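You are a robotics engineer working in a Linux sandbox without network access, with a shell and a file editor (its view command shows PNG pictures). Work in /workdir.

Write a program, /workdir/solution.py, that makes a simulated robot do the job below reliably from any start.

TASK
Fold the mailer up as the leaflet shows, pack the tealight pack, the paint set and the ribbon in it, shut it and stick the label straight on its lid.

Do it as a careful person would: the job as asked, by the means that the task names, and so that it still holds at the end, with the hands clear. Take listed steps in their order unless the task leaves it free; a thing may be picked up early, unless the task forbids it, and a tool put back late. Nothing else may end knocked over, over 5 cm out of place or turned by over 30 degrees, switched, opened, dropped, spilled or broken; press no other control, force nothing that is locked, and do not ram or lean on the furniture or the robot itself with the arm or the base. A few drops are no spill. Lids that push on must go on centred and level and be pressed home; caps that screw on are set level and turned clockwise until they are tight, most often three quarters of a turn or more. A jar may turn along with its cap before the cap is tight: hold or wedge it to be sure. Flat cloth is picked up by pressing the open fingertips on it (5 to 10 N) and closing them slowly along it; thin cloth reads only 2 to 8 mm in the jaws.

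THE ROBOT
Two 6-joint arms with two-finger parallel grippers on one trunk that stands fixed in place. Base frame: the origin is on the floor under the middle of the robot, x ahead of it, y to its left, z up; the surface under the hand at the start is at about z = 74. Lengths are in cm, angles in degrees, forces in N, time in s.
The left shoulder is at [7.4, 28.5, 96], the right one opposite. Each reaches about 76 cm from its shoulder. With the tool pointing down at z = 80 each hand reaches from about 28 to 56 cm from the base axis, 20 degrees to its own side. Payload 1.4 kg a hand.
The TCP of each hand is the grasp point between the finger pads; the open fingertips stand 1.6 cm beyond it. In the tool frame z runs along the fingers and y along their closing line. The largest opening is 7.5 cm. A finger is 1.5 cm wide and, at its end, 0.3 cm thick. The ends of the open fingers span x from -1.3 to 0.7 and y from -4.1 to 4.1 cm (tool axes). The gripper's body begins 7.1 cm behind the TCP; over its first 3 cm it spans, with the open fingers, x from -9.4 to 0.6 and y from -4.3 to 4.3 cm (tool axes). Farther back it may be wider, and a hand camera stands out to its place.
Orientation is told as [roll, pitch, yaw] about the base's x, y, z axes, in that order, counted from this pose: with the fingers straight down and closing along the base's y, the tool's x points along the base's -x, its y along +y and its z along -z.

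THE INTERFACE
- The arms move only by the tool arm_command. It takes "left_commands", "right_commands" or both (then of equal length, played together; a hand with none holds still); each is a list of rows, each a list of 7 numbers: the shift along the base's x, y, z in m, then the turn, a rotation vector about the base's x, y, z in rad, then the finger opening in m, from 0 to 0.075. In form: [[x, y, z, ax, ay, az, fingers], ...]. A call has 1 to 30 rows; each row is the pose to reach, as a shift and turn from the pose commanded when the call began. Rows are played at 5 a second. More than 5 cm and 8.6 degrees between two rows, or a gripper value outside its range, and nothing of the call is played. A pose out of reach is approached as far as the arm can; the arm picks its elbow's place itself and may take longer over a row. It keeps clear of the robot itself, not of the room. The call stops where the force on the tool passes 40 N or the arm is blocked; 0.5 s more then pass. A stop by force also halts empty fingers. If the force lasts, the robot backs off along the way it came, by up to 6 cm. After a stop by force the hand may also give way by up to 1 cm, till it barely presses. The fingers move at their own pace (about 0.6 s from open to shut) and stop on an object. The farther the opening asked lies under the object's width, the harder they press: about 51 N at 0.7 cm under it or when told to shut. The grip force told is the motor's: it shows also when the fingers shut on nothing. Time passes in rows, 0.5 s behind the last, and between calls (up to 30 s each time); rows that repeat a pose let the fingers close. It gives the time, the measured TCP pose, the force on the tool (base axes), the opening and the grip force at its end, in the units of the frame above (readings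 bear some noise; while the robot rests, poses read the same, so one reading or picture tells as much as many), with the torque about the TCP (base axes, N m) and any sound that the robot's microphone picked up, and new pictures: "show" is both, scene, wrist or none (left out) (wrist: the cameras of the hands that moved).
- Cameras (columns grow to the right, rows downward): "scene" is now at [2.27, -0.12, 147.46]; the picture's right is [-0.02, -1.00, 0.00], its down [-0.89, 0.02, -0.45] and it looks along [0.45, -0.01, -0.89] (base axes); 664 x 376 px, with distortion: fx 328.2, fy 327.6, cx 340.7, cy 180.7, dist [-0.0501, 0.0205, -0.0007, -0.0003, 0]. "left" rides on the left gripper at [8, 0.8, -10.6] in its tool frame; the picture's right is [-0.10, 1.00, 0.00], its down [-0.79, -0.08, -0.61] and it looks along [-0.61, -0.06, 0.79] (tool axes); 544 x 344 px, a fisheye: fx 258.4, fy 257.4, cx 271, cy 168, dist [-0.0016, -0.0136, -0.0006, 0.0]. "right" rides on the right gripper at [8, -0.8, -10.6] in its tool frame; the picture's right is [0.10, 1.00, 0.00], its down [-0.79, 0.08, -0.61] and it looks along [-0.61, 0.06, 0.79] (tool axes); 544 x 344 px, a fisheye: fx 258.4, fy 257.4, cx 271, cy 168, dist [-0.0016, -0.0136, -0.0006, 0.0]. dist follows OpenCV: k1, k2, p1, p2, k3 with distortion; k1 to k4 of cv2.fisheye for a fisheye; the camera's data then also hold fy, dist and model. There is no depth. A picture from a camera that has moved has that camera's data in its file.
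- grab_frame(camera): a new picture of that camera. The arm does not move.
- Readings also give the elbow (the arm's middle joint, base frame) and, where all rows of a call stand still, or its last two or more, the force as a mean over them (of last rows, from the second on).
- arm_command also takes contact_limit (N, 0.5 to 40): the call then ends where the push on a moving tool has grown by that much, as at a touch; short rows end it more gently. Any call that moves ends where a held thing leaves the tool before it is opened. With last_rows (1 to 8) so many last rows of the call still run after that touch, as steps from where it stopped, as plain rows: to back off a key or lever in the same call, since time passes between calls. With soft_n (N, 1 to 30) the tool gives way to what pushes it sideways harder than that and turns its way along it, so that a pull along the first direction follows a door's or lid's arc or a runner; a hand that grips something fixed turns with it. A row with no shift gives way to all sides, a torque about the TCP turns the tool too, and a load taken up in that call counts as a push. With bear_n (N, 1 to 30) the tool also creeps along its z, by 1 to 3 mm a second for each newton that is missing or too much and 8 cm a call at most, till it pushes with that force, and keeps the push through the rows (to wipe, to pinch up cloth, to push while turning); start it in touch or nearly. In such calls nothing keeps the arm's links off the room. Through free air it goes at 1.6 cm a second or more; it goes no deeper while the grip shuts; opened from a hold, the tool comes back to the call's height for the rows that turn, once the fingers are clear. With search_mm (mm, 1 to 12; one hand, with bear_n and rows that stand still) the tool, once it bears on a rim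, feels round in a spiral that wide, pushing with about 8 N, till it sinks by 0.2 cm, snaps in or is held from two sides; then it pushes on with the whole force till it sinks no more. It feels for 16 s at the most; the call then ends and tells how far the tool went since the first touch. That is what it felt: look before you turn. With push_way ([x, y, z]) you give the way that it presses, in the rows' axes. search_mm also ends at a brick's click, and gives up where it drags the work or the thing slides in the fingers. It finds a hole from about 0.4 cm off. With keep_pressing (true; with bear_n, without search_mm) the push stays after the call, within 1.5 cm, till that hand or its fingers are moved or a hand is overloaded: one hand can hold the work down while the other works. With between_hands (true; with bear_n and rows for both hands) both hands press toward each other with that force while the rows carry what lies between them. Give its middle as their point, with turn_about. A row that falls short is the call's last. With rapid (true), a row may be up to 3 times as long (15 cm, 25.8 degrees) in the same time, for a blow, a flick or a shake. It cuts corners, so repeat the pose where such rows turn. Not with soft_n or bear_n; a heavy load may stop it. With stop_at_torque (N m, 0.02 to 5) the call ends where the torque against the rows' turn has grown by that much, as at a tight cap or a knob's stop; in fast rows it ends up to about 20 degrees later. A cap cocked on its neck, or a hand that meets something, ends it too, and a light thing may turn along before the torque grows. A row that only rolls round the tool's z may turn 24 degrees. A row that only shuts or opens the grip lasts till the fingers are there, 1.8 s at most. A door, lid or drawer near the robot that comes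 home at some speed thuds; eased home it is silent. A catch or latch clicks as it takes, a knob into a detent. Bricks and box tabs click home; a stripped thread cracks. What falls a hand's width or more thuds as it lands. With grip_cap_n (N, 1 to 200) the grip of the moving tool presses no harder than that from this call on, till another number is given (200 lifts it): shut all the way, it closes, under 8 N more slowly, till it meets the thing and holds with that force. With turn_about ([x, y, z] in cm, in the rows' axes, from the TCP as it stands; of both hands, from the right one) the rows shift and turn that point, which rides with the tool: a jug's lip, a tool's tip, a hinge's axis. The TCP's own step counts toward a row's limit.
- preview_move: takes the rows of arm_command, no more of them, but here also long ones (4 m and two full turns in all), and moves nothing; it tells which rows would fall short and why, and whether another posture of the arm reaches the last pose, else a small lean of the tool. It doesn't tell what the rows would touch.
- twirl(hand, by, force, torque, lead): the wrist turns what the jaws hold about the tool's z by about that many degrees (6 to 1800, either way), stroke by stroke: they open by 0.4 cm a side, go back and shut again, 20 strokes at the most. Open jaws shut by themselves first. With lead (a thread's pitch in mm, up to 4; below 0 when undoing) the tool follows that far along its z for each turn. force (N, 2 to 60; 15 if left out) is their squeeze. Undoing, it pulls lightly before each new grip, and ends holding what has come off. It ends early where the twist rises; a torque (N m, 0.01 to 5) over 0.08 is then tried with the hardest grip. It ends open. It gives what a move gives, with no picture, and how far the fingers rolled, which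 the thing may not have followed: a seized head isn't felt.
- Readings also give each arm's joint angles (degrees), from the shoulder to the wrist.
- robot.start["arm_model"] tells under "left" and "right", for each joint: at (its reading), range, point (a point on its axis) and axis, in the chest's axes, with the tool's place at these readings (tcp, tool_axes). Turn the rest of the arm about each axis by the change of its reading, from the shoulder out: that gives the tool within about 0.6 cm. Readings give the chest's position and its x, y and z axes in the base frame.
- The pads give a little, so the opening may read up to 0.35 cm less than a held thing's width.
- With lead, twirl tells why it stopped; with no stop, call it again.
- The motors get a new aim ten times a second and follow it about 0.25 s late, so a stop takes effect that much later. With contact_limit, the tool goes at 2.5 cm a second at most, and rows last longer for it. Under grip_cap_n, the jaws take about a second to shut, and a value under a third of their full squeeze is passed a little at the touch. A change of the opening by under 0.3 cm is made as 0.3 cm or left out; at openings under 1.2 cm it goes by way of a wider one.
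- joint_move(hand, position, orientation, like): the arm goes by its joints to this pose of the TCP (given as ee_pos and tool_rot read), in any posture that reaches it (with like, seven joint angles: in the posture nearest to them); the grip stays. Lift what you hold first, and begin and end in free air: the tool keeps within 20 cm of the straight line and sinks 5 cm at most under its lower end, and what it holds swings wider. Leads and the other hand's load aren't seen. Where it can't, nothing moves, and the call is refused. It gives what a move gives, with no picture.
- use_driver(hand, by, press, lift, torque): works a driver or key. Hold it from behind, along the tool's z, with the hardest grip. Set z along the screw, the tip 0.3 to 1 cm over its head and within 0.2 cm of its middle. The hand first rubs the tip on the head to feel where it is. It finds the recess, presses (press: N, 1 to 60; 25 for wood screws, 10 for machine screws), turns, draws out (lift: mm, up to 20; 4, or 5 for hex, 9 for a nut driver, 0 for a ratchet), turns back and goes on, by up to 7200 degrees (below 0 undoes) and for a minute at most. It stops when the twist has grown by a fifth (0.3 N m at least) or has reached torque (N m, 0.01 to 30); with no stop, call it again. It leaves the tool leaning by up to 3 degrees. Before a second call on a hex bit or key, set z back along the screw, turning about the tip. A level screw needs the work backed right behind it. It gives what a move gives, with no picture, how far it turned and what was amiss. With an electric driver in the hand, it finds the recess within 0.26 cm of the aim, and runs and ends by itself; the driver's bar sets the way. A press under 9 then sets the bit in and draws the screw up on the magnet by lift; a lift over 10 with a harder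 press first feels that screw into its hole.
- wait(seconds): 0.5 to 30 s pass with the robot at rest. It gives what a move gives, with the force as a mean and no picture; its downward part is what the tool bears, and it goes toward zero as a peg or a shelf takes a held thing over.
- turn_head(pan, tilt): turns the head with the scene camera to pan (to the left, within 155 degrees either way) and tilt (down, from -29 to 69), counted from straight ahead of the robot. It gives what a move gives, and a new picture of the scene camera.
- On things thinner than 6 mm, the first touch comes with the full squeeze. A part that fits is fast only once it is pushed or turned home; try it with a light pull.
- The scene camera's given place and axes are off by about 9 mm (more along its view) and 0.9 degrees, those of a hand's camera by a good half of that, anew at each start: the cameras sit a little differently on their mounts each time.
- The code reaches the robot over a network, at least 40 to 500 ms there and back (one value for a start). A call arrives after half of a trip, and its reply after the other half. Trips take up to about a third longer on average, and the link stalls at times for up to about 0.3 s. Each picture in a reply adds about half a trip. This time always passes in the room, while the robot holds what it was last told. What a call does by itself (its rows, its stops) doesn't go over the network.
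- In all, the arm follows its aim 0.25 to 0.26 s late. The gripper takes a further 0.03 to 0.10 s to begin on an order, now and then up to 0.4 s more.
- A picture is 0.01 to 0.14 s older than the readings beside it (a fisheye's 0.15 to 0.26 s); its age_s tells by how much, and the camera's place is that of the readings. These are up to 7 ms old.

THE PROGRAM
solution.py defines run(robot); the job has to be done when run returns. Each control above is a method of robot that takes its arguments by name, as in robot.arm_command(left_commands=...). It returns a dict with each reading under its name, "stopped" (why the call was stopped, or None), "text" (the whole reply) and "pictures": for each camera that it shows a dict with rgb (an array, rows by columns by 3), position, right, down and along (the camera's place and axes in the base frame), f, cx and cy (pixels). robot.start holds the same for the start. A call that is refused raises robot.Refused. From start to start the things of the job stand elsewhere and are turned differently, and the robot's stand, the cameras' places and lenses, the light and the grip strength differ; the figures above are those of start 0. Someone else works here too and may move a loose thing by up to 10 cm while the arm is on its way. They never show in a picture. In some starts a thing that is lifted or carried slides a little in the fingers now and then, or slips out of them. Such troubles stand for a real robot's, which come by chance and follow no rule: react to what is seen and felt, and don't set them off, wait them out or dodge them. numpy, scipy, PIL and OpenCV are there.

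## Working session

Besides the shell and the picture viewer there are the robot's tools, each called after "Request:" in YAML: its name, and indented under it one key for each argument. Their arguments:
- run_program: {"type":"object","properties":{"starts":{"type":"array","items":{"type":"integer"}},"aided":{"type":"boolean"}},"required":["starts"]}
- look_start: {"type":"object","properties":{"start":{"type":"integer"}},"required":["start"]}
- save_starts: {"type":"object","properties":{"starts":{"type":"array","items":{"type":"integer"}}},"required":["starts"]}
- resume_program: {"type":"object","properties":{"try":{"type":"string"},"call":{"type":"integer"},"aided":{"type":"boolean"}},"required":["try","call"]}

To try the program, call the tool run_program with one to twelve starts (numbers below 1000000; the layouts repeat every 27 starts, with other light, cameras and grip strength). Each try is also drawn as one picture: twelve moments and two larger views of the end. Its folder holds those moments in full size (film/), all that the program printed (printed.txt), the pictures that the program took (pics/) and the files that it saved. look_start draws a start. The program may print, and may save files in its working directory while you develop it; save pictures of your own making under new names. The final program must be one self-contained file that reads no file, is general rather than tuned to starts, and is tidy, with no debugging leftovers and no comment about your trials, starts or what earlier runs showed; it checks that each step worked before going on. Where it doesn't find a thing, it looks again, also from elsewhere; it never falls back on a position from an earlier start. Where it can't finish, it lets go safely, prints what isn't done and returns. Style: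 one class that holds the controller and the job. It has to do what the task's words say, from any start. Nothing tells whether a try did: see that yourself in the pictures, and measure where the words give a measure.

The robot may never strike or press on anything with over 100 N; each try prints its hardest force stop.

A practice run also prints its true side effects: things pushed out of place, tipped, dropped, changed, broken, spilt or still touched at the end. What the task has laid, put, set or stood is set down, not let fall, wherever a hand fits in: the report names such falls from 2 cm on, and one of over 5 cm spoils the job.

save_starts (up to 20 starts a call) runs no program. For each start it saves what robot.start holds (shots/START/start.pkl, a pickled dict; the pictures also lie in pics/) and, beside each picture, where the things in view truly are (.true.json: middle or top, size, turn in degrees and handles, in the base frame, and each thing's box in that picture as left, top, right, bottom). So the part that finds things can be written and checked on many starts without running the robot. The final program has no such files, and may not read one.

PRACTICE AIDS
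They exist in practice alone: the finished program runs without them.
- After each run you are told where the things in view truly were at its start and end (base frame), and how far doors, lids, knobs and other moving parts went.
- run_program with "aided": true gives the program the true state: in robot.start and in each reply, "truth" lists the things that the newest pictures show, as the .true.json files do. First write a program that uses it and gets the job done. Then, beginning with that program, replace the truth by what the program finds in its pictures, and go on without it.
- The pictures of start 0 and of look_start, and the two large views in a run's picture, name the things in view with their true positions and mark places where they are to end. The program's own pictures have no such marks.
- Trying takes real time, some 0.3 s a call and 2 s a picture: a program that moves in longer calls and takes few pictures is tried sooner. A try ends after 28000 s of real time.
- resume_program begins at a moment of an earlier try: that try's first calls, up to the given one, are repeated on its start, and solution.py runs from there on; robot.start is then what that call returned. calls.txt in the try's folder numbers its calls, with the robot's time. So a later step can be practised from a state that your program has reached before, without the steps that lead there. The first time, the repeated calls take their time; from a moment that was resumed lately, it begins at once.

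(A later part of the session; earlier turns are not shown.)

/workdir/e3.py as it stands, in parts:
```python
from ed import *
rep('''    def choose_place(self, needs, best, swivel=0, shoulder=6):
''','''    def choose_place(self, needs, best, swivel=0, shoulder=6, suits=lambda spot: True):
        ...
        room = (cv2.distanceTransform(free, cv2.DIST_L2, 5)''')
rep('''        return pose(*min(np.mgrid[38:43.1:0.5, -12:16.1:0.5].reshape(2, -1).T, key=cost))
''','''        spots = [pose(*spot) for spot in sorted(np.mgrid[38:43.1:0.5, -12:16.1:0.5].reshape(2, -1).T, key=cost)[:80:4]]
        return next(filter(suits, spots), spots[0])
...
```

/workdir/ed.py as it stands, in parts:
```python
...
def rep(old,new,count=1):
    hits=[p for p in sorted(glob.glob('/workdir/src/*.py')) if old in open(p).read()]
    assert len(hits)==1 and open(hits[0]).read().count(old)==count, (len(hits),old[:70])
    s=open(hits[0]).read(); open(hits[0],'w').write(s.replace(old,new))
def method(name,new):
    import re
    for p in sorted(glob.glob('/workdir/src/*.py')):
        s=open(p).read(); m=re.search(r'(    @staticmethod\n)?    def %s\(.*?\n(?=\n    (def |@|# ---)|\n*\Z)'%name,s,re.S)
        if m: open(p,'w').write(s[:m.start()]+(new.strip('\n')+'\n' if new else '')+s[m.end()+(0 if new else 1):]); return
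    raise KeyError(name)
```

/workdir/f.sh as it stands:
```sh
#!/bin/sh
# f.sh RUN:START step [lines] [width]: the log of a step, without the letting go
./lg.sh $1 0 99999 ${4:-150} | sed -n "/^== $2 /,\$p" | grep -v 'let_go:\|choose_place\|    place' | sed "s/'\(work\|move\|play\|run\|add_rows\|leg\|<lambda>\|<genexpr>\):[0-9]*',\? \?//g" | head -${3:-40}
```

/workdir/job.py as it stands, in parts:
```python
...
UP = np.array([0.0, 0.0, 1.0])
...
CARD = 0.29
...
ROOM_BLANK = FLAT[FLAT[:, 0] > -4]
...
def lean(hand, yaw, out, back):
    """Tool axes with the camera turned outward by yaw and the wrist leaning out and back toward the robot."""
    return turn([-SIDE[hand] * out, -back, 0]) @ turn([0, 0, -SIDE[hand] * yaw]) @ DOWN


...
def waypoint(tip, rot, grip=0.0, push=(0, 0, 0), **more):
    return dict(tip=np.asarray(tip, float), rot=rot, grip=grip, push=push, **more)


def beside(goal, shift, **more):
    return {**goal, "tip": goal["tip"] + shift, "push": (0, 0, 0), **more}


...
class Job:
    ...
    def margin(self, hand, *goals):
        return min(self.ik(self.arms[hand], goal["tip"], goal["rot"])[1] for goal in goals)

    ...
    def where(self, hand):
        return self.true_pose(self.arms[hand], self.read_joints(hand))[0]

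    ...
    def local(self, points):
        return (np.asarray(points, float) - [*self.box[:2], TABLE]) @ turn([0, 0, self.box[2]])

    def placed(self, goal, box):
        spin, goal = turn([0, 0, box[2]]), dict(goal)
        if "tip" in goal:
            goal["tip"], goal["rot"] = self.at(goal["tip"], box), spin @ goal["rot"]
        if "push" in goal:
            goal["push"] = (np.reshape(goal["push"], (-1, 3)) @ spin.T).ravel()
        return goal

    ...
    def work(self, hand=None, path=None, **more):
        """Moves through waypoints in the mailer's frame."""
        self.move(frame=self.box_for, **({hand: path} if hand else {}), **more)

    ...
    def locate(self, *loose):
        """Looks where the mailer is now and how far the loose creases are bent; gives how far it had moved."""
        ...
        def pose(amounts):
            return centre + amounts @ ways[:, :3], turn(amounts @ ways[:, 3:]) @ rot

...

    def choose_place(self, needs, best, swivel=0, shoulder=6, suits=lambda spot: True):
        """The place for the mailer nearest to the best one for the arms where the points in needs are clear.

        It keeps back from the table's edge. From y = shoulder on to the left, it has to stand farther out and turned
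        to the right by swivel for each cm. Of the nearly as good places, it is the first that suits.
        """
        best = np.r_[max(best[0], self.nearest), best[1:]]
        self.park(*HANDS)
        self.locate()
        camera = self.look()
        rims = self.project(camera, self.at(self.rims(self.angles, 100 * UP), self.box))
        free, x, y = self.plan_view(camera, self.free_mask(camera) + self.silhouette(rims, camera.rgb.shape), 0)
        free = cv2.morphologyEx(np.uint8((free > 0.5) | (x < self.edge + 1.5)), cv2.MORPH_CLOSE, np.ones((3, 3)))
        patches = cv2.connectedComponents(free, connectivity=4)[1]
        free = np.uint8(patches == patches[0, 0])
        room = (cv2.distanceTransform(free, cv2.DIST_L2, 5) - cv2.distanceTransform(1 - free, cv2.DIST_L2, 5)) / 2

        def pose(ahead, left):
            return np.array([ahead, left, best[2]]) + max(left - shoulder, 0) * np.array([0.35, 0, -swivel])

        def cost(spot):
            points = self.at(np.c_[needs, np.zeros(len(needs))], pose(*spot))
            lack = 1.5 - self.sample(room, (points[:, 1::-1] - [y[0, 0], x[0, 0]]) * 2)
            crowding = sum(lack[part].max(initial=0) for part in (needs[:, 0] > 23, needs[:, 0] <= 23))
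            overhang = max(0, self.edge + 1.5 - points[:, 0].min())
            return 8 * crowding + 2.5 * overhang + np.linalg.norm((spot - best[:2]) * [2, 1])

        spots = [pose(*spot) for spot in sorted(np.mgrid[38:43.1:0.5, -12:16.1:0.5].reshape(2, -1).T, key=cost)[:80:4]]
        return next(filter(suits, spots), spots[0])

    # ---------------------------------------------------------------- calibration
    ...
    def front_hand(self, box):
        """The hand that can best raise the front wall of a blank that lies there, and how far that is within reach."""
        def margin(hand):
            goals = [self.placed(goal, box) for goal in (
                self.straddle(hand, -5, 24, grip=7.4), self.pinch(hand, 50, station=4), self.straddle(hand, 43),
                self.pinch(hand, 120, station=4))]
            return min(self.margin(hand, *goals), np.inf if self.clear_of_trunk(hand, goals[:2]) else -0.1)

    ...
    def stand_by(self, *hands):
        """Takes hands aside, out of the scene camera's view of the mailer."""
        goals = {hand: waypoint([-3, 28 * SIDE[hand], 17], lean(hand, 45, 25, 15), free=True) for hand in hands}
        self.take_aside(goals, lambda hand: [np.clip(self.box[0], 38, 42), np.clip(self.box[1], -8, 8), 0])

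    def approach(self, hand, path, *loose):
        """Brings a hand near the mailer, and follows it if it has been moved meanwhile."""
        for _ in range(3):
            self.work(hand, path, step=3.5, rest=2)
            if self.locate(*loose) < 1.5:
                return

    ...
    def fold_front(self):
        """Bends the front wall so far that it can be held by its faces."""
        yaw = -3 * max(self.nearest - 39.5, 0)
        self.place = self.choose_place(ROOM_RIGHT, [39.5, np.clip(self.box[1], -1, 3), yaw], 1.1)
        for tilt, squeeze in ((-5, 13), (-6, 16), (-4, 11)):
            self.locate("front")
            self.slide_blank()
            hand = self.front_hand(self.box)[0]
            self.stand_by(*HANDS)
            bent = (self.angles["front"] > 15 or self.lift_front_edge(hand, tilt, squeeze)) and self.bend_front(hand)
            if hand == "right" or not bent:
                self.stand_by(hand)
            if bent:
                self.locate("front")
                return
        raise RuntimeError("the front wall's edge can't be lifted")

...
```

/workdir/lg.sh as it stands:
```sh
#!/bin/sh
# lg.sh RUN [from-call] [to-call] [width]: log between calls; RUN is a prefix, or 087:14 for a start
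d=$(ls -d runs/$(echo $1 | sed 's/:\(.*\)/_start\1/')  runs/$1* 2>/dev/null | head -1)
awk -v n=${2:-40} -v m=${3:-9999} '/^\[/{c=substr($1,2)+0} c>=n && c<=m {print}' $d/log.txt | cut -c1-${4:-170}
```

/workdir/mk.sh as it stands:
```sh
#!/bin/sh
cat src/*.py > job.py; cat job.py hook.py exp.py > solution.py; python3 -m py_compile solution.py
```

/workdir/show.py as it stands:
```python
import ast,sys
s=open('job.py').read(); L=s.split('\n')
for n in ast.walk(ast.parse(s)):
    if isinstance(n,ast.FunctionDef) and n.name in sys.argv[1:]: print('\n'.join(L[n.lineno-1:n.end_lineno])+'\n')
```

```bash
cd /workdir; for s in 196 178 187 208 197; do echo "## $s"; ./f.sh 143:$s front 200 190 | grep 'slide_blank\|TROUBLE' | head -16; done
```

```text
## 196
[111] slide_blank:1008   | d[0.0,-0.0,0] R[1.0,0.5,8.4]F[0,-1,0]g7.5/0 PV4:right : row 1, 2 (row 1:  the robot's body
[114] slide_blank:1009   | d[0.0,-0.0,-0] R[0.4,-0.4,0.6]F[-3,-1,13]g7.5/0
[116] slide_blank:1016   | d[1.5,0.4,-0] R[2.7,0.4,0.7]F[-6,-1,13]g7.5/0
[119] slide_blank:1016   | d[2.8,0.1,1] R[5.3,0.5,0.7]F[-5,-1,10]g7.5/0
[122] slide_blank:1016   | d[1.4,-0.3,0] R[4.5,-0.4,0.7]F[-3,2,6]g7.5/0
[125] slide_blank:1016   | d[0.0,-0.1,-0] R[3.3,-0.5,0.7]F[-1,3,5]g7.5/0
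[128] slide_blank:1016   | d[0.1,-0.5,1] R[3.7,-1.3,0.6]F[0,2,4]g7.5/0
[131] slide_blank:1019   | d[-0.3,0.2,0] R[1.2,0.2,8.6]F[0,0,-2]g7.5/0
[133] slide_blank:1020   | d[-0.3,0.2,0] R[3.2,-28.1,16.9]F[1,-1,0]g0.0/43
[206] slide_blank:1008   | d[0.1,-0.0,0] R[1.0,0.4,8.6]F[1,0,0]g7.5/0 PV8:right : row 1, 2 (row 1:  the robot's body
[211] slide_blank:1009   | d[0.1,-0.0,0] R[0.4,-0.2,0.5]F[-3,-2,10]g7.5/0 stopped in row 6 (right hand): the force on the tool passed its limit at 40 N (the reading
[213] slide_blank:1016   | d[0.8,1.2,0] R[0.9,2.3,0.5]F[-1,-4,7]g7.5/0
[216] slide_blank:1016   | d[0.6,2.1,-0] R[0.4,4.8,0.4]F[-2,-3,7]g7.5/0
[219] slide_blank:1016   | d[0.3,2.3,-0] R[-0.2,6.8,0.4]F[0,-3,6]g7.5/0
[222] slide_blank:1019   | d[-0.3,-1.5,1] R[0.9,0.5,8.3]F[0,0,-1]g7.5/0
[224] slide_blank:1020   | d[-0.3,-1.5,1] R[3.9,-27.7,17.3]F[0,0,1]g0.0/42
## 178
[83] slide_blank:1008   | d[-0.0,0.0,-0] L[0.8,-0.5,8.5]F[0,0,1]g7.5/0 PV8:right : row 1, 2 (row 1:  the robot's body
[86] slide_blank:1009   | d[-0.0,-0.1,0] L[0.3,0.3,0.5]F[-1,2,9]g7.5/0
[88] slide_blank:1016   | d[1.6,-0.2,-3] L[2.9,-0.9,0.6]F[-4,1,9]g7.5/0
[91] slide_blank:1016   | d[2.1,-0.3,-4] L[4.8,-2.3,0.6]F[-2,2,6]g7.5/0
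[94] slide_blank:1016   | d[0.7,-0.2,-1] L[3.6,-2.4,0.5]F[-3,2,8]g7.5/0
[97] slide_blank:1016   | d[0.2,-0.1,0] L[3.1,-2.4,0.5]F[-4,5,9]g7.5/0
[100] slide_blank:1016   | d[0.1,-0.0,0] L[3.0,-2.5,0.4]F[-4,5,10]g7.5/0
[103] slide_blank:1016   | d[0.1,-0.0,0] L[3.0,-2.6,0.4]F[-1,5,9]g7.5/0
[106] slide_blank:1019   | d[-1.0,0.8,-1] L[0.9,-0.5,8.5]F[0,0,-1]g7.5/0
[108] slide_blank:1020   | d[-1.0,0.8,-1] L[-1.4,28.2,17.1]F[0,-1,0]g0.0/41
[111] slide_blank:1008   | d[0.0,-0.1,0] L[0.9,-0.5,8.5]F[0,1,0]g7.5/0
[114] slide_blank:1009   | d[-0.0,-0.1,-0] L[0.5,0.0,0.5]F[-2,2,8]g7.5/0
[116] slide_blank:1016   | d[0.4,-0.5,-0] L[1.0,-0.7,0.5]F[-2,4,9]g7.5/0
[119] slide_blank:1016   | d[0.3,-0.3,1] L[1.0,-0.9,0.5]F[-4,7,10]g7.5/0
[122] slide_blank:1016   | d[0.1,-0.0,0] L[0.8,-0.8,0.5]F[-4,7,12]g7.5/0
[125] slide_blank:1016   | d[0.1,-0.1,0] L[1.0,-1.4,0.4]F[-2,6,11]g7.5/0
## 187
[73] slide_blank:1008   | d[-0.0,-0.0,-0] R[0.7,0.5,8.5]F[0,0,0]g7.5/0 PV3:right : row 1, 2 (row 1:  the robot's body
[76] slide_blank:1009   | d[-0.0,-0.0,-0] R[0.5,-0.2,0.5]F[-2,-2,10]g7.5/0
[78] slide_blank:1016   | d[1.6,-0.1,0] R[3.2,-0.2,0.7]F[-3,0,7]g7.5/0
[81] slide_blank:1016   | d[1.6,-0.7,1] R[5.2,-1.2,0.7]F[-3,1,5]g7.5/0
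[84] slide_blank:1016   | d[0.8,-0.9,2] R[6.9,-2.2,0.7]F[-4,1,5]g7.5/0
[87] slide_blank:1019   | d[-1.3,0.7,-0] R[1.3,0.3,8.5]F[0,0,-1]g7.5/0
[89] slide_blank:1020   | d[-1.3,0.7,-0] R[3.2,-28.0,17.0]F[1,0,0]g0.0/46
[92] slide_blank:1008   | d[0.0,-0.1,1] R[0.9,0.5,8.6]F[0,-1,1]g7.5/0
[95] slide_blank:1009   | d[-0.0,-0.1,0] R[0.5,-0.4,0.5]F[-2,-2,8]g7.5/0
[97] slide_blank:1016   | d[1.2,-0.1,1] R[2.7,-0.6,0.7]F[-5,0,6]g7.5/0
[100] slide_blank:1016   | d[0.9,-0.8,1] R[5.0,-2.1,0.7]F[-2,1,5]g7.5/0
[103] slide_blank:1016   | d[0.4,-0.7,2] R[5.8,-2.7,0.7]F[-3,1,4]g7.5/0
[106] slide_blank:1019   | d[-1.2,0.8,-1] R[1.2,0.3,8.5]F[0,0,-1]g7.5/0
[108] slide_blank:1020   | d[-1.2,0.8,-1] R[0.5,-28.2,17.1]F[0,0,0]g0.0/41
[111] slide_blank:1008   | d[-0.0,-0.0,-0] R[0.8,0.5,8.6]F[0,-2,0]g7.5/0
[114] slide_blank:1009   | d[-0.1,-0.1,-0] R[0.4,-0.1,0.5]F[-1,-2,8]g7.5/0
## 208
[77] slide_blank:1008   | d[-0.0,0.0,-0] L[0.9,-0.6,8.5]F[0,2,1]g7.5/0 PV4:right : row 1, 2 (row 1:  the robot's body
[80] slide_blank:1009   | d[-0.0,-0.0,-0] L[0.6,0.2,0.6]F[-2,2,8]g7.5/0
[82] slide_blank:1016   | d[1.0,0.7,-1] L[3.0,1.2,0.8]F[-1,-2,3]g7.5/0
[85] slide_blank:1016   | d[1.3,1.6,-0] L[5.0,3.1,0.7]F[0,-3,4]g7.5/0
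[88] slide_blank:1016   | d[1.3,2.3,-0] L[6.3,4.7,0.7]F[1,-3,3]g7.5/0
[91] slide_blank:1019   | d[-0.5,-1.4,1] L[1.1,-0.4,8.4]F[0,0,-1]g7.5/0
[93] slide_blank:1020   | d[-0.5,-1.4,1] L[6.9,27.1,17.0]F[2,-1,0]g0.0/40
[96] slide_blank:1008   | d[-0.0,-0.0,0] L[0.7,-0.5,8.6]F[0,1,0]g7.5/0
[99] slide_blank:1009   | d[-0.0,0.0,0] L[0.5,0.1,0.6]F[-2,1,8]g7.5/0
[101] slide_blank:1016   | d[0.9,1.0,-0] L[2.7,1.6,0.7]F[-2,-2,5]g7.5/0
[104] slide_blank:1016   | d[0.9,1.8,-1] L[4.2,3.9,0.7]F[-1,-2,2]g7.5/0
[107] slide_blank:1016   | d[0.7,2.0,-0] L[4.9,5.4,0.7]F[1,-2,3]g7.5/0
[110] slide_blank:1019   | d[-0.3,-1.8,2] L[1.0,-0.4,8.6]F[-1,0,-1]g7.5/0
[112] slide_blank:1020   | d[-0.3,-1.8,2] L[4.8,27.8,17.1]F[1,0,-1]g0.0/43
[115] slide_blank:1008   | d[-0.0,0.0,-0] L[0.9,-1.0,8.8]F[0,1,-1]g7.5/0
[118] slide_blank:1009   | d[-0.0,0.0,-0] L[0.6,0.0,0.6]F[-1,1,9]g7.5/0
## 197
[73] slide_blank:1008   | d[0.0,0.0,-0] R[0.9,0.6,8.6]F[1,0,2]g7.5/0 PV2:right : row 1, 2 (row 1:  the robot's body
[76] slide_blank:1009   | d[-0.0,-0.0,-0] R[0.2,0.1,0.5]F[-2,-1,10]g7.5/0
[78] slide_blank:1016   | d[1.7,-0.0,1] R[2.6,-0.4,0.8]F[-4,0,7]g7.5/0
[81] slide_blank:1016   | d[3.4,-0.8,1] R[5.2,-1.8,0.7]F[-2,0,7]g7.5/0
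[84] slide_blank:1016   | d[1.7,-0.9,0] R[4.0,-2.4,0.7]F[-3,0,7]g7.5/0
[87] slide_blank:1019   | d[-0.1,0.2,-0] R[1.2,0.2,8.6]F[0,0,-1]g7.5/0
[89] slide_blank:1020   | d[-0.1,0.2,-0] R[-5.6,-27.4,17.0]F[1,-1,0]g0.0/43
```

```bash
cd /workdir; cat t39.py; python t39.py 2>&1 | tail -60
```

```text
import glob,re
for d in sorted(glob.glob('runs/1[123][0-9]_start*')):
    try: L=open(d+'/log.txt').read().split('\n')
    except Exception: continue
    if int(d[5:8])<118: continue
    rows=[l for l in L if 'lift_front_edge' in l and l.startswith('[')]
    out=[]; F=0
    for i in range(0,len(rows)-7,8):
        r=rows[i:i+8]
        def g(l):
            m=re.search(r' ([LR])\[([^\]]*)\]F\[([^\]]*)\]g([\d.]+)/(\d+)',l); return m[1],eval('['+m[2]+']'),float(m[4])
        F=re.search(r'F=(-?\d+)',r[5]); d7=re.search(r'd\[([^\]]*)\]',r[7])
        out.append(f"{g(r[0])[0]} u{g(r[3])[1][0]:.1f} z{g(r[3])[1][2]:.1f} w{g(r[4])[2]} w{g(r[5])[2]} F{F[1] if F else '-'} d[{d7[1] if d7 else ''}]")
    if out: print(d[5:].replace('_start',':'),' || '.join(out))
120:108 L u-9.7 z-0.1 w6.6 w5.9 F52 d[0.4,-0.2,-0]
120:109 R u-9.7 z-0.2 w6.2 w5.9 F48 d[-0.1,0.0,-0]
120:111 R u-9.5 z0.1 w0.0 w0.0 F- d[0.6,-0.2,0] || R u-9.7 z0.1 w6.5 w0.0 F2 d[0.0,0.0,-0] || R u-9.6 z0.1 w6.6 w0.0 F8 d[0.1,-0.1,-0] || R u-9.7 z0.0 w6.2 w5.8 F61 d[0.1,0.1,-0]
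120:112 L u-9.8 z-0.2 w6.5 w5.9 F49 d[-0.1,-0.0,-0]
120:113 L u-9.3 z-0.4 w6.7 w5.8 F51 d[0.1,0.0,-1]
120:114 R u-9.4 z-0.2 w6.7 w5.8 F52 d[0.1,0.1,0]
120:115 R u-9.2 z0.1 w6.5 w0.0 F- d[0.3,-0.1,0] || R u-9.6 z-0.2 w6.2 w5.9 F53 d[0.1,-0.1,0]
120:116 L u-9.4 z-0.2 w6.6 w0.0 F12 d[0.2,0.0,-0] || L u-9.5 z-0.3 w6.1 w5.8 F65 d[-0.0,0.0,-1]
120:121 L u-8.9 z-0.3 w6.3 w5.9 F54 d[-0.1,0.0,0]
120:124 L u-9.4 z-0.1 w6.6 w0.0 F8 d[0.2,-0.0,-0] || L u-9.6 z-0.1 w6.1 w5.8 F62 d[-0.0,-0.1,0]
120:127 L u-8.9 z0.0 w6.7 w5.9 F53 d[-0.1,0.1,-0]
120:130 R u-9.4 z-0.1 w6.2 w5.9 F53 d[0.1,0.2,0]
121:111 R u-9.9 z-0.3 w6.5 w0.0 F6 d[-0.3,0.2,-0] || R u-9.8 z-0.1 w6.1 w5.8 F59 d[-0.1,-0.0,-0]
122:135 L u-9.8 z-0.3 w6.4 w5.9 F53 d[0.2,-0.3,0]
122:136 R u-9.6 z-0.1 w6.4 w5.9 F48 d[0.1,0.1,-0]
122:138 R u-9.7 z-0.2 w6.6 w5.9 F52 d[-0.0,0.1,-0]
122:139 R u-9.3 z-0.2 w6.5 w5.9 F48 d[0.1,-0.0,0]
122:140 L u-9.2 z-0.4 w6.7 w5.9 F51 d[0.2,0.1,-1]
122:141 R u-9.5 z-0.4 w6.3 w5.9 F52 d[-0.1,0.1,0]
122:142 R u-9.1 z0.1 w6.8 w0.0 F13 d[0.2,-0.2,0] || R u-9.6 z-0.3 w6.2 w5.8 F66 d[0.0,-0.1,1]
122:143 R u-9.4 z0.0 w6.5 w0.0 F7 d[0.1,-0.0,-0] || L u-9.6 z-0.2 w6.3 w5.8 F61 d[-0.1,0.0,0]
122:148 L u-9.4 z-1.7 w6.5 w0.0 F0 d[0.6,-0.2,0] || L u-9.4 z-0.9 w0.0 w0.0 F- d[4.8,1.9,-2] || L u-9.9 z-1.3 w4.0 w0.0 F- d[0.5,0.1,-0] || L u-9.7 z-1.2 w3.5 w0.0 F- d[0.7,0.2,-1] || L u-9.4 z-1.1 w0.0 w0.0 F- d[4.4,2.3,-1]
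122:151 L u-9.1 z0.0 w6.5 w5.9 F52 d[0.2,-0.1,0]
122:154 L u-9.0 z0.0 w6.5 w5.9 F52 d[-0.1,0.1,-0]
126:143 R u-10.0 z-0.1 w6.3 w5.9 F45 d[0.0,0.0,-1]
126:146 R u-9.7 z-0.2 w6.5 w5.9 F45 d[-0.1,-0.0,-0]
126:147 R u-9.6 z-0.2 w6.3 w5.9 F49 d[0.1,-0.0,-0]
126:148 L u-8.9 z-0.3 w6.6 w5.9 F54 d[-0.1,0.0,-0]
126:150 L u-8.9 z-0.3 w6.8 w5.9 F55 d[0.2,0.1,-1]
126:152 L u-9.5 z-0.2 w6.6 w5.9 F46 d[0.1,0.1,-1]
126:153 R u-9.2 z-0.1 w6.6 w0.0 F10 d[0.0,0.0,-0] || R u-9.4 z-0.2 w6.1 w5.8 F63 d[-0.1,0.0,-0]
126:155 R u-9.3 z-0.1 w6.6 w0.0 F5 d[0.1,-0.0,0] || R u-9.7 z-0.2 w6.1 w5.9 F58 d[-0.1,-0.0,-0]
126:156 R u-8.8 z-0.0 w6.8 w5.9 F45 d[-0.2,-0.2,1]
126:157 R u-9.8 z-0.3 w6.3 w5.9 F53 d[-0.0,0.1,0]
126:158 R u-9.1 z-0.4 w6.5 w5.9 F54 d[0.1,-0.0,0]
126:160 R u-9.3 z-0.2 w6.7 w0.0 F8 d[0.0,-0.1,0] || R u-9.5 z-0.3 w6.1 w5.8 F62 d[-0.1,-0.0,0]
131:175 L u-9.0 z-0.2 w6.7 w5.9 F55 d[-0.0,-0.0,0]
131:179 L u-9.2 z-0.2 w6.9 w5.9 F45 d[0.1,0.0,0]
131:181 L u-8.9 z-0.1 w6.6 w5.9 F52 d[0.0,0.0,0]
131:194 L u-9.5 z-0.3 w6.6 w5.9 F48 d[0.2,0.1,-1]
137:191 L u-9.4 z-0.4 w6.6 w5.8 F52 d[-0.0,0.2,0]
137:193 R u-9.4 z-0.1 w6.5 w0.0 F4 d[0.4,0.0,0] || R u-8.5 z0.0 w0.0 w0.0 F- d[2.5,0.8,3] || L u-9.4 z-0.1 w6.9 w5.8 F55 d[-0.5,0.2,-0]
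138:193 R u-9.4 z-0.0 w6.5 w6.4 F18 d[-0.7,-0.1,-1] || R u-9.4 z0.1 w7.0 w6.1 F- d[-0.1,-0.0,-0]
```

```bash
cd /workdir; cat ed.py; cat > e1.py <<'EOF'
from ed import *
rep('''swivel=0, shoulder=6, suits=lambda spot: True):''', '''swivel=0, shoulder=6):''')
rep('''to the right by swivel for each cm. Of the nearly as good places, it is the first that suits.''', '''to the right by swivel for each cm.''')
rep('''        spots = [pose(*spot) for spot in sorted(np.mgrid[38:43.1:0.5, -12:16.1:0.5].reshape(2, -1).T, key=cost)[:80:4]]
        return next(filter(suits, spots), spots[0])
''', '''        return pose(*min(np.mgrid[38:43.1:0.5, -12:16.1:0.5].reshape(2, -1).T, key=cost))
''')
method('slide_blank', '''    def drag_blank(self, goal):
        """Presses the open fingers on the blank and slides it toward the goal, as long as it follows."""
        touches = {hand: waypoint([1, 0, CARD] - 0.65 * rot[:, 0], rot, 7.5, -5 * UP)
                   for hand in HANDS for rot in [lean(hand, 90, 30, 0)]}
        hand = max(HANDS, key=lambda hand: self.margin(hand, *(self.placed(touches[hand], box)
                                                               for box in (self.box, goal))))
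        arm, touch = self.arms[hand], touches[hand]
        self.approach(hand, beside(touch, 8 * UP, free=True))
        self.work(hand, beside(touch, 1.5 * UP), rest=2)
        self.work(hand, [beside(touch, 0, step=0.4), {**touch, "rows": 3}])
        arm.held_box = self.box
        for _ in range(6):
            miss = (goal - self.box) * [1, 1, 0]
            if np.linalg.norm(miss) < 0.5 or np.linalg.norm((arm.held_box - self.box)[:2]) > 6:
                break
            arm.held_box = arm.held_box + miss * min(1.3, 4 / np.linalg.norm(miss))
            self.work(hand, touch, step=1.2, rest=3)
            if self.locate() < 0.2 and np.linalg.norm(miss) < 2:
                break
        arm.held_box = None
        touch["tip"][:2] = self.local(self.where(hand))[:2]
        self.work(hand, [touch, beside(touch, UP), beside(touch, 8 * UP)])
        self.stand_by(hand)
        self.locate()

    def slide_blank(self):
        """Slides the blank, turned as it is, to where its front wall is within reach."""
        def suits(spot):
            return self.front_hand(spot)[1] > 0

        x, y, yaw = self.box
        if max(38.8 + 0.3 * max(y - 6, 0), self.nearest - 1.5) < x < max(43.5, self.edge + 15.5) and suits(self.box):
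            return
        spots = [[ahead, np.clip(y, -9, 9), yaw] for ahead in (40, 41, 42)]
        goal = self.choose_place(ROOM_BLANK, next(filter(suits, spots), spots[0]))
        for near in (1.2 if suits(self.box) else 0.6, 1.2, 1.2):
            if np.linalg.norm((goal - self.box)[:2]) < near:
                return
            self.drag_blank(goal)
        if np.linalg.norm((goal - self.box)[:2]) > 1.2 and self.front_hand(self.box)[1] < -0.5:
            raise RuntimeError("the blank didn't slide to its place")
''')
rep("for tilt, squeeze in ((-5, 13), (-6, 16), (-4, 11)):", "for tilt, squeeze in ((-6, 16), (-6, 17), (-5, 13)):")
EOF
PYTHONPATH=. python e1.py; ./mk.sh; python show.py drag_blank slide_blank | head -5; python -c "import solution"; awk 'length>120' job.py
```

```text
import glob
def rep(old,new,count=1):
    hits=[p for p in sorted(glob.glob('/workdir/src/*.py')) if old in open(p).read()]
    assert len(hits)==1 and open(hits[0]).read().count(old)==count, (len(hits),old[:70])
    s=open(hits[0]).read(); open(hits[0],'w').write(s.replace(old,new))
def method(name,new):
    import re
    for p in sorted(glob.glob('/workdir/src/*.py')):
        s=open(p).read(); m=re.search(r'(    @staticmethod\n)?    def %s\(.*?\n(?=\n    (def |@|# ---)|\n*\Z)'%name,s,re.S)
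        if m: open(p,'w').write(s[:m.start()]+(new.strip('\n')+'\n' if new else '')+s[m.end()+(0 if new else 1):]); return
    raise KeyError(name)
    def drag_blank(self, goal):
        """Presses the open fingers on the blank and slides it toward the goal, as long as it follows."""
        touches = {hand: waypoint([1, 0, CARD] - 0.65 * rot[:, 0], rot, 7.5, -5 * UP)
                   for hand in HANDS for rot in [lean(hand, 90, 30, 0)]}
        hand = max(HANDS, key=lambda hand: self.margin(hand, *(self.placed(touches[hand], box)
```

Request:
run_program:
  starts: [196,178,187,208,197,202]
  aided: true

```text
start 196: the program ran to its end; ended at 210 s after 230 calls; force stops 0; side effects: none; picture: runs/144_start196/film.png
truly, at the start (base frame, cm): mailer middle [33.3, -5.3, 74.1], turned -104.0 degrees; tealight pack middle [56.0, -35.9, 75.9], turned 107.0 degrees; mailer inside top [33.7, -5.4, 74.3], turned -104.0 degrees; paint set middle [47.3, -38.0, 75.9], turned 100.0 degrees; ribbon middle [38.6, -40.1, 75.8], turned 104.0 degrees; label middle [39.5, 31.0, 81.5], turned -90.0 degrees; mailer front wall middle [24.8, -3.3, 74.1], turned to 0.0 degrees (shut 90.0, open 0.0); mailer right inner wall middle [28.6, -24.7, 74.1], turned to 0.0 degrees (shut 90.0, open 0.0); mailer left front ear middle [27.7, 8.4, 74.1], turned to -0.0 degrees (shut 90.0, open 0.0); mailer right wall top middle [29.4, -21.4, 74.1], turned to 0.0 degrees (shut 90.0, open 0.0); mailer right back ear middle [38.9, -19.0, 74.1], turned to 0.0 degrees (shut 90.0, open 0.0); mailer right outer wall middle [30.3, -18.0, 74.1], turned to -0.0 degrees (shut 90.0, open 0.0); mailer left outer wall middle [36.4, 7.3, 74.1], turned to -0.0 degrees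 (shut 90.0, open 0.0); mailer right lid wing middle [47.7, -20.2, 74.1], turned to 0.0 degrees (shut 90.0, open 0.0); mailer left wall top middle [37.2, 10.7, 74.1], turned to 0.0 degrees (shut 90.0, open 0.0); mailer right front ear middle [22.1, -15.0, 74.1], turned to -0.0 degrees (shut 90.0, open 0.0)
truly, at the end (base frame, cm): mailer middle [38.4, -1.3, 74.2], turned -90.0 degrees; tealight pack middle [56.0, -35.9, 75.9], turned 107.0 degrees; mailer inside top [38.8, -1.3, 74.3], turned -90.0 degrees; paint set middle [47.3, -38.0, 75.9], turned 100.0 degrees; ribbon middle [38.6, -40.1, 75.8], turned 104.0 degrees; label middle [39.5, 31.0, 81.5], turned -90.0 degrees; label feeder middle [44.5, 31.0, 77.7], turned -90.0 degrees; mailer left inner wall middle [38.5, 18.6, 74.3], turned to -0.0 degrees (shut 90.0, open 0.0); mailer left wall top middle [38.5, 15.2, 74.2], turned to -0.0 degrees (shut 90.0, open 0.0); mailer right inner wall middle [38.3, -21.2, 74.2], turned to -0.0 degrees (shut 90.0, open 0.0); mailer left front ear middle [31.3, 10.7, 76.8], turned to 0.0 degrees (shut 90.0, open 0.0); mailer left outer wall middle [38.5, 11.7, 74.2], turned to 0.6 degrees (shut 90.0, open 0.0); mailer right wall top middle [38.3, -17.8, 74.2], turned to -0.1 degrees (shut 90.0, open 0.0); mailer right front ear middle [31.2, -13.2, 76.8], turned to 0.0 degrees (shut 90.0, open 0.0); project board middle [47.3, -38.0, 74.4], turned 104.0 degrees; mailer right outer wall middle [38.3, -14.3, 74.2], turned to 0.3 degrees (shut 90.0, open 0.0)
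truly, parts that move: mailer front wall turns from 90 (shut) to 0 (open) degrees: 0 at the start, 0 to 117.8 on the way, 60.7 at the end; mailer right inner wall turns from 90 (shut) to 0 (open) degrees: 0 at the start, 0 to 0 on the way, -0 at the end; mailer left front ear turns from 90 (shut) to 0 (open) degrees: -0 at the start, -0 to -0 on the way, 0 at the end; mailer right wall top turns from 90 (shut) to 0 (open) degrees: 0 at the start, -0.1 to 0 on the way, -0.1 at the end; mailer right back ear turns from 90 (shut) to 0 (open) degrees: 0 at the start, 0 to 0 on the way, 0 at the end; mailer right outer wall turns from 90 (shut) to 0 (open) degrees: -0 at the start, -0 to 0.3 on the way, 0.3 at the end; mailer left outer wall turns from 90 (shut) to 0 (open) degrees: -0 at the start, -0 to 0.8 on the way, 0.6 at the end; mailer right lid wing turns from 90 (shut) to 0 (open) degrees: 0 at the start, 0 to 0 on the way, 0 at the end

start 178: the program ran to its end; ended at 293 s after 199 calls; force stops 0; side effects: none; picture: runs/144_start178/film.png
truly, at the start (base frame, cm): mailer middle [33.9, -1.7, 74.1], turned -78.0 degrees; tealight pack middle [29.7, -47.9, 75.9], turned -9.0 degrees; mailer inside top [34.3, -1.7, 74.3], turned -78.0 degrees; paint set middle [31.5, -39.1, 75.9], turned -16.0 degrees; ribbon middle [33.3, -30.3, 75.8], turned -12.0 degrees; label middle [39.2, 37.9, 81.5], turned -86.0 degrees; mailer front wall middle [25.3, -3.5, 74.1], turned to 0.0 degrees (shut 90.0, open 0.0); mailer left front ear middle [23.0, 8.2, 74.1], turned to -0.0 degrees (shut 90.0, open 0.0); project board middle [31.5, -39.1, 74.4], turned -12.0 degrees; mailer left outer wall middle [31.3, 11.0, 74.1], turned to -0.0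 degrees (shut 90.0, open 0.0); mailer right inner wall middle [38.0, -21.2, 74.1], turned to 0.0 degrees (shut 90.0, open 0.0); mailer right front ear middle [27.9, -15.3, 74.1], turned to -0.0 degrees (shut 90.0, open 0.0); mailer left wall top middle [30.6, 14.4, 74.1], turned to 0.0 degrees (shut 90.0, open 0.0); mailer back wall middle [42.6, 0.0, 74.1], turned to -0.0 degrees (shut 90.0, open 0.0); mailer right wall top middle [37.3, -17.9, 74.1], turned to 0.0 degrees (shut 90.0, open 0.0); mailer right outer wall middle [36.6, -14.5, 74.1], turned to -0.0 degrees (shut 90.0, open 0.0)
truly, at the end (base frame, cm): mailer middle [37.8, -1.1, 74.2], turned -91.0 degrees; tealight pack middle [29.7, -47.9, 75.9], turned -9.0 degrees; mailer inside top [38.2, -1.1, 74.3], turned -91.0 degrees; paint set middle [31.5, -39.1, 75.9], turned -16.0 degrees; ribbon middle [33.3, -30.3, 75.8], turned -12.0 degrees; label middle [39.2, 37.9, 81.5], turned -86.0 degrees; mailer right inner wall middle [37.4, -21.0, 74.2], turned to -0.0 degrees (shut 90.0, open 0.0); project board middle [31.5, -39.1, 74.4], turned -12.0 degrees; mailer left inner wall middle [38.1, 18.8, 74.3], turned to -0.0 degrees (shut 90.0, open 0.0); label feeder middle [44.2, 38.2, 77.7], turned -86.0 degrees; mailer right wall top middle [37.5, -17.6, 74.2], turned to -0.0 degrees (shut 90.0, open 0.0); mailer left wall top middle [38.0, 15.4, 74.2], turned to 0.1 degrees (shut 90.0, open 0.0); mailer right front ear middle [30.5, -13.0, 76.8], turned to 0.0 degrees (shut 90.0, open 0.0); mailer left front ear middle [30.9, 11.0, 76.8], turned to 0.0 degrees (shut 90.0, open 0.0); mailer right outer wall middle [37.6, -14.1, 74.2], turned to 0.0 degrees (shut 90.0, open 0.0); mailer left outer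 wall middle [38.0, 11.9, 74.2], turned to 0.8 degrees (shut 90.0, open 0.0)
truly, parts that move: mailer front wall turns from 90 (shut) to 0 (open) degrees: 0 at the start, 0 to 114.8 on the way, 61.1 at the end; mailer left front ear turns from 90 (shut) to 0 (open) degrees: -0 at the start, -0 to -0 on the way, 0 at the end; mailer left outer wall turns from 90 (shut) to 0 (open) degrees: -0 at the start, -0 to 1.6 on the way, 0.8 at the end; mailer right inner wall turns from 90 (shut) to 0 (open) degrees: 0 at the start, 0 to 0 on the way, -0 at the end; mailer right front ear turns from 90 (shut) to 0 (open) degrees: -0 at the start, -0 to -0 on the way, 0 at the end; mailer left wall top turns from 90 (shut) to 0 (open) degrees: 0 at the start, 0 to 0.1 on the way, 0.1 at the end; mailer back wall turns from 90 (shut) to 0 (open) degrees: -0 at the start, -0.1 to 1.5 on the way, -0 at the end; mailer right wall top turns from 90 (shut) to 0 (open) degrees: 0 at the start, 0 to 0 on the way, -0 at the end

start 187: the program ran to its end; ended at 320 s after 295 calls; force stops 0; side effects: none; picture: runs/144_start187/film.png
truly, at the start (base frame, cm): mailer middle [32.3, 7.5, 74.1], turned -101.0 degrees; tealight pack middle [51.6, -28.2, 75.9], turned 91.0 degrees; mailer inside top [32.7, 7.4, 74.3], turned -101.0 degrees; paint set middle [42.6, -27.9, 75.9], turned 84.0 degrees; ribbon middle [33.6, -27.6, 75.8], turned 88.0 degrees; label middle [39.5, 41.0, 81.5], turned -90.0 degrees; mailer front wall middle [23.6, 9.1, 74.1], turned to 0.0 degrees (shut 90.0, open 0.0); mailer right inner wall middle [28.5, -12.1, 74.1], turned to 0.0 degrees (shut 90.0, open 0.0); mailer back wall middle [40.9, 5.8, 74.1], turned to -0.0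 degrees (shut 90.0, open 0.0); project board middle [42.6, -27.9, 74.4], turned 88.0 degrees; mailer left outer wall middle [34.7, 20.2, 74.1], turned to -0.0 degrees (shut 90.0, open 0.0); mailer right wall top middle [29.2, -8.7, 74.1], turned to 0.0 degrees (shut 90.0, open 0.0); mailer left front ear middle [26.0, 20.9, 74.1], turned to -0.0 degrees (shut 90.0, open 0.0); mailer right back ear middle [38.5, -5.9, 74.1], turned to 0.0 degrees (shut 90.0, open 0.0); mailer left back ear middle [43.0, 17.6, 74.1], turned to 0.0 degrees (shut 90.0, open 0.0); mailer right outer wall middle [29.8, -5.3, 74.1], turned to -0.0 degrees (shut 90.0, open 0.0)
truly, at the end (base frame, cm): mailer middle [38.4, 3.1, 74.2], turned -90.0 degrees; tealight pack middle [51.6, -28.2, 75.9], turned 91.0 degrees; mailer inside top [38.8, 3.1, 74.3], turned -90.0 degrees; paint set middle [42.6, -27.9, 75.9], turned 84.0 degrees; ribbon middle [33.6, -27.6, 75.8], turned 88.0 degrees; label middle [39.5, 41.0, 81.5], turned -90.0 degrees; label feeder middle [44.5, 41.0, 77.7], turned -90.0 degrees; project board middle [42.6, -27.9, 74.4], turned 88.0 degrees; mailer right inner wall middle [38.2, -16.8, 74.2], turned to -0.0 degrees (shut 90.0, open 0.0); mailer left inner wall middle [38.5, 23.1, 74.3], turned to -0.0 degrees (shut 90.0, open 0.0); mailer right wall top middle [38.3, -13.3, 74.2], turned to -0.0 degrees (shut 90.0, open 0.0); mailer right front ear middle [31.3, -8.8, 76.8], turned to 0.0 degrees (shut 90.0, open 0.0); mailer left wall top middle [38.5, 19.6, 74.2], turned to -0.0 degrees (shut 90.0, open 0.0); mailer right outer wall middle [38.3, -9.9, 74.2], turned to 0.2 degrees (shut 90.0, open 0.0); mailer left front ear middle [31.5, 15.2, 76.8], turned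 to 0.0 degrees (shut 90.0, open 0.0); mailer left outer wall middle [38.5, 16.1, 74.2], turned to 0.8 degrees (shut 90.0, open 0.0)
truly, parts that move: mailer front wall turns from 90 (shut) to 0 (open) degrees: 0 at the start, 0 to 118.3 on the way, 62.9 at the end; mailer right inner wall turns from 90 (shut) to 0 (open) degrees: 0 at the start, 0 to 0 on the way, -0 at the end; mailer back wall turns from 90 (shut) to 0 (open) degrees: -0 at the start, -0.1 to 1.6 on the way, -0 at the end; mailer left outer wall turns from 90 (shut) to 0 (open) degrees: -0 at the start, -0 to 0.8 on the way, 0.8 at the end; mailer right wall top turns from 90 (shut) to 0 (open) degrees: 0 at the start, 0 to 0 on the way, -0 at the end; mailer left front ear turns from 90 (shut) to 0 (open) degrees: -0 at the start, -0 to -0 on the way, 0 at the end; mailer right back ear turns from 90 (shut) to 0 (open) degrees: 0 at the start, 0 to 0.1 on the way, 0.1 at the end; mailer left back ear turns from 90 (shut) to 0 (open) degrees: 0 at the start, 0 to 0 on the way, 0 at the end

start 208: the program ran to its end; ended at 219 s after 172 calls; force stops 0; side effects: none; picture: runs/144_start208/film.png
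truly, at the start (base frame, cm): mailer middle [32.4, -11.7, 74.1], turned -71.0 degrees; tealight pack middle [30.7, -48.8, 75.9], turned -56.0 degrees; mailer inside top [32.8, -11.6, 74.3], turned -71.0 degrees; paint set middle [38.4, -44.1, 75.9], turned -63.0 degrees; ribbon middle [46.1, -39.4, 75.8], turned -59.0 degrees; label middle [39.2, 31.0, 81.5], turned -88.0 degrees; mailer right front ear middle [28.2, -25.9, 74.1], turned to -0.0 degrees (shut 90.0, open 0.0); mailer right inner wall middle [39.0, -30.5, 74.1], turned to 0.0 degrees (shut 90.0, open 0.0); mailer left outer wall middle [28.1, 0.5, 74.1], turned to -0.0 degrees (shut 90.0, open 0.0); mailer right wall top middle [37.9, -27.3, 74.1], turned to 0.0 degrees (shut 90.0, open 0.0); mailer left wall top middle [26.9, 3.8, 74.1], turned to 0.0 degrees (shut 90.0, open 0.0); mailer left front ear middle [20.2, -3.3, 74.1], turned to -0.0 degrees (shut 90.0, open 0.0); mailer right outer wall middle [36.7, -24.0, 74.1], turned to -0.0 degrees (shut 90.0, open 0.0); project board middle [38.4, -44.1, 74.4], turned -59.0 degrees; mailer left inner wall middle [25.8, 7.0, 74.1], turned to 0.0 degrees (shut 90.0, open 0.0); mailer left back ear middle [36.6, 2.4, 74.1], turned to 0.0 degrees (shut 90.0, open 0.0)
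truly, at the end (base frame, cm): mailer middle [37.6, 1.0, 74.2], turned -89.0 degrees; tealight pack middle [30.7, -48.8, 75.9], turned -56.0 degrees; mailer inside top [38.0, 1.0, 74.3], turned -89.0 degrees; paint set middle [38.4, -44.1, 75.9], turned -63.0 degrees; ribbon middle [46.1, -39.4, 75.8], turned -59.0 degrees; label middle [39.2, 31.0, 81.5], turned -88.0 degrees; mailer front wall middle [30.4, 0.9, 76.9], turned to 61.7 degrees (shut 90.0, open 0.0); mailer left front ear middle [30.3, 12.9, 76.8], turned to 0.0 degrees (shut 90.0, open 0.0); mailer left outer wall middle [37.4, 14.0, 74.2], turned to 0.3 degrees (shut 90.0, open 0.0); mailer left wall top middle [37.4, 17.5, 74.2], turned to -0.0 degrees (shut 90.0, open 0.0); mailer right front ear middle [30.6, -11.1, 76.8], turned to 0.0 degrees (shut 90.0, open 0.0); project board middle [38.4, -44.1, 74.4], turned -59.0 degrees; mailer left inner wall middle [37.3, 20.9, 74.2], turned to 0.0 degrees (shut 90.0, open 0.0); mailer back wall middle [46.4, 1.1, 74.2], turned to -0.0 degrees (shut 90.0, open 0.0); mailer left back ear middle [46.1, 13.1, 74.2], turned to 0.3 degrees (shut 90.0, open 0.0); mailer right inner wall middle [37.8, -18.9, 74.3], turned to 0.0 degrees (shut 90.0, open 0.0)
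truly, parts that move: mailer right front ear turns from 90 (shut) to 0 (open) degrees: -0 at the start, -0 to -0 on the way, 0 at the end; mailer right inner wall turns from 90 (shut) to 0 (open) degrees: 0 at the start, 0 to 0 on the way, 0 at the end; mailer left outer wall turns from 90 (shut) to 0 (open) degrees: -0 at the start, -0 to 0.3 on the way, 0.3 at the end; mailer right wall top turns from 90 (shut) to 0 (open) degrees: 0 at the start, 0 to 0 on the way, 0 at the end; mailer left wall top turns from 90 (shut) to 0 (open) degrees: 0 at the start, 0 to 0 on the way, -0 at the end; mailer left front ear turns from 90 (shut) to 0 (open) degrees: -0 at the start, -0 to -0 on the way, 0 at the end; mailer right outer wall turns from 90 (shut) to 0 (open) degrees: -0 at the start, -0 to 1.2 on the way, 0.7 at the end; mailer left inner wall turns from 90 (shut) to 0 (open) degrees: 0 at the start, 0 to 0 on the way, 0 at the end

start 197: the program ran to its end; ended at 194 s after 154 calls; force stops 0; side effects: none; picture: runs/144_start197/film.png
truly, at the start (base frame, cm): mailer middle [32.1, -5.1, 74.1], turned -88.0 degrees; tealight pack middle [39.2, -41.3, 75.9], turned -61.0 degrees; mailer inside top [32.5, -5.1, 74.3], turned -88.0 degrees; paint set middle [47.3, -37.4, 75.9], turned -68.0 degrees; ribbon middle [55.4, -33.5, 75.8], turned -64.0 degrees; label middle [39.5, 36.0, 81.5], turned -90.0 degrees; mailer left front ear middle [23.0, 6.6, 74.1], turned to -0.0 degrees (shut 90.0, open 0.0); mailer left outer wall middle [31.7, 7.9, 74.1], turned to -0.0 degrees (shut 90.0, open 0.0); mailer right inner wall middle [32.9, -25.0, 74.1], turned to 0.0 degrees (shut 90.0, open 0.0); mailer front wall middle [23.4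, -5.4, 74.1], turned to 0.0 degrees (shut 90.0, open 0.0); mailer right wall top middle [32.7, -21.5, 74.1], turned to 0.0 degrees (shut 90.0, open 0.0); mailer left wall top middle [31.5, 11.4, 74.1], turned to 0.0 degrees (shut 90.0, open 0.0); mailer right outer wall middle [32.6, -18.1, 74.1], turned to -0.0 degrees (shut 90.0, open 0.0); mailer right front ear middle [23.9, -17.4, 74.1], turned to -0.0 degrees (shut 90.0, open 0.0); mailer left inner wall middle [31.4, 14.8, 74.1], turned to 0.0 degrees (shut 90.0, open 0.0); mailer left back ear middle [40.4, 7.2, 74.1], turned to 0.0 degrees (shut 90.0, open 0.0)
truly, at the end (base frame, cm): mailer middle [37.8, -1.2, 74.2], turned -89.0 degrees; tealight pack middle [39.2, -41.3, 75.9], turned -61.0 degrees; mailer inside top [38.2, -1.2, 74.3], turned -89.0 degrees; paint set middle [47.3, -37.4, 75.9], turned -68.0 degrees; ribbon middle [55.4, -33.5, 75.8], turned -64.0 degrees; label middle [39.5, 36.0, 81.5], turned -90.0 degrees; mailer front wall middle [30.7, -1.4, 76.9], turned to 61.0 degrees (shut 90.0, open 0.0); mailer left front ear middle [30.5, 10.6, 76.8], turned to 0.0 degrees (shut 90.0, open 0.0); mailer left outer wall middle [37.6, 11.8, 74.2], turned to 0.3 degrees (shut 90.0, open 0.0); mailer left wall top middle [37.5, 15.2, 74.2], turned to -0.0 degrees (shut 90.0, open 0.0); mailer right front ear middle [31.0, -13.4, 76.8], turned to 0.0 degrees (shut 90.0, open 0.0); project board middle [47.3, -37.4, 74.4], turned -64.0 degrees; mailer left inner wall middle [37.5, 18.7, 74.2], turned to -0.0 degrees (shut 90.0, open 0.0); mailer right inner wall middle [38.2, -21.1, 74.3], turned to 0.0 degrees (shut 90.0, open 0.0); mailer back wall middle [46.7, -1.1, 74.2], turned to -0.0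 degrees (shut 90.0, open 0.0); mailer left back ear middle [46.3, 10.9, 74.2], turned to 0.7 degrees (shut 90.0, open 0.0)
truly, parts that move: mailer left front ear turns from 90 (shut) to 0 (open) degrees: -0 at the start, -0 to -0 on the way, 0 at the end; mailer left outer wall turns from 90 (shut) to 0 (open) degrees: -0 at the start, -0 to 0.7 on the way, 0.3 at the end; mailer right inner wall turns from 90 (shut) to 0 (open) degrees: 0 at the start, 0 to 0 on the way, 0 at the end; mailer front wall turns from 90 (shut) to 0 (open) degrees: 0 at the start, 0 to 116.2 on the way, 61 at the end; mailer right wall top turns from 90 (shut) to 0 (open) degrees: 0 at the start, 0 to 0 on the way, 0 at the end; mailer left wall top turns from 90 (shut) to 0 (open) degrees: 0 at the start, 0 to 0 on the way, -0 at the end; mailer right outer wall turns from 90 (shut) to 0 (open) degrees: -0 at the start, -0 to 0.8 on the way, 0.7 at the end; mailer right front ear turns from 90 (shut) to 0 (open) degrees: -0 at the start, -0 to -0 on the way, 0 at the end

start 202: the program ran to its end; ended at 142 s after 127 calls; force stops 0; side effects: none; picture: runs/144_start202/film.png
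truly, at the start (base frame, cm): mailer middle [46.1, -4.3, 74.1], turned -62.0 degrees; tealight pack middle [59.0, -33.1, 75.9], turned -121.0 degrees; mailer inside top [46.4, -4.1, 74.3], turned -62.0 degrees; paint set middle [66.4, -38.2, 75.9], turned -128.0 degrees; ribbon middle [73.8, -43.3, 75.8], turned -125.0 degrees; label middle [54.5, 36.0, 81.5], turned -90.0 degrees; label feeder middle [59.5, 36.0, 77.7], turned -90.0 degrees; mailer left inner wall middle [36.6, 13.3, 74.1], turned to 0.0 degrees (shut 90.0, open 0.0); mailer left wall top middle [38.3, 10.2, 74.1], turned to 0.0 degrees (shut 90.0, open 0.0); mailer left outer wall middle [39.9, 7.2, 74.1], turned to -0.0 degrees (shut 90.0, open 0.0); mailer left back ear middle [48.0, 10.4, 74.1], turned to 0.0 degrees (shut 90.0, open 0.0); mailer right front ear middle [44.1, -19.0, 74.1], turned to -0.0 degrees (shut 90.0, open 0.0)
truly, at the end (base frame, cm): mailer middle [42.1, 1.9, 74.2], turned -96.0 degrees; tealight pack middle [59.0, -33.1, 75.9], turned -121.0 degrees; mailer inside top [42.5, 1.8, 74.3], turned -96.0 degrees; paint set middle [66.4, -38.2, 75.9], turned -128.0 degrees; ribbon middle [73.8, -43.3, 75.8], turned -125.0 degrees; label middle [54.5, 36.0, 81.5], turned -90.0 degrees; mailer front wall middle [34.9, 2.7, 76.9], turned to 60.4 degrees (shut 90.0, open 0.0); mailer left front ear middle [36.3, 14.6, 76.8], turned to 0.0 degrees (shut 90.0, open 0.0); mailer left outer wall middle [43.5, 14.8, 74.2], turned to 0.1 degrees (shut 90.0, open 0.0); mailer left wall top middle [43.9, 18.3, 74.2], turned to 0.0 degrees (shut 90.0, open 0.0); mailer right front ear middle [33.6, -9.2, 76.8], turned to 0.0 degrees (shut 90.0, open 0.0); mailer left inner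 wall middle [44.3, 21.7, 74.2], turned to -0.0 degrees (shut 90.0, open 0.0); mailer right inner wall middle [39.8, -17.9, 74.3], turned to 0.1 degrees (shut 90.0, open 0.0); mailer back wall middle [50.8, 0.9, 74.2], turned to -0.0 degrees (shut 90.0, open 0.0); mailer left back ear middle [52.0, 12.8, 74.2], turned to 0.1 degrees (shut 90.0, open 0.0); mailer right outer wall middle [40.6, -11.0, 74.2], turned to 0.8 degrees (shut 90.0, open 0.0)
truly, parts that move: mailer left inner wall turns from 90 (shut) to 0 (open) degrees: 0 at the start, 0 to 0 on the way, -0 at the end; mailer left wall top turns from 90 (shut) to 0 (open) degrees: 0 at the start, 0 to 0 on the way, 0 at the end; mailer left outer wall turns from 90 (shut) to 0 (open) degrees: -0 at the start, -0 to 0.1 on the way, 0.1 at the end; mailer left back ear turns from 90 (shut) to 0 (open) degrees: 0 at the start, 0 to 0.1 on the way, 0.1 at the end; mailer right front ear turns from 90 (shut) to 0 (open) degrees: -0 at the start, -0 to -0 on the way, 0 at the end; mailer right inner wall turns from 90 (shut) to 0 (open) degrees: 0 at the start, 0 to 0.1 on the way, 0.1 at the end; mailer right wall top turns from 90 (shut) to 0 (open) degrees: 0 at the start, 0 to 0.1 on the way, 0.1 at the end; mailer right outer wall turns from 90 (shut) to 0 (open) degrees: -0 at the start, -0 to 1.4 on the way, 0.8 at the end
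```

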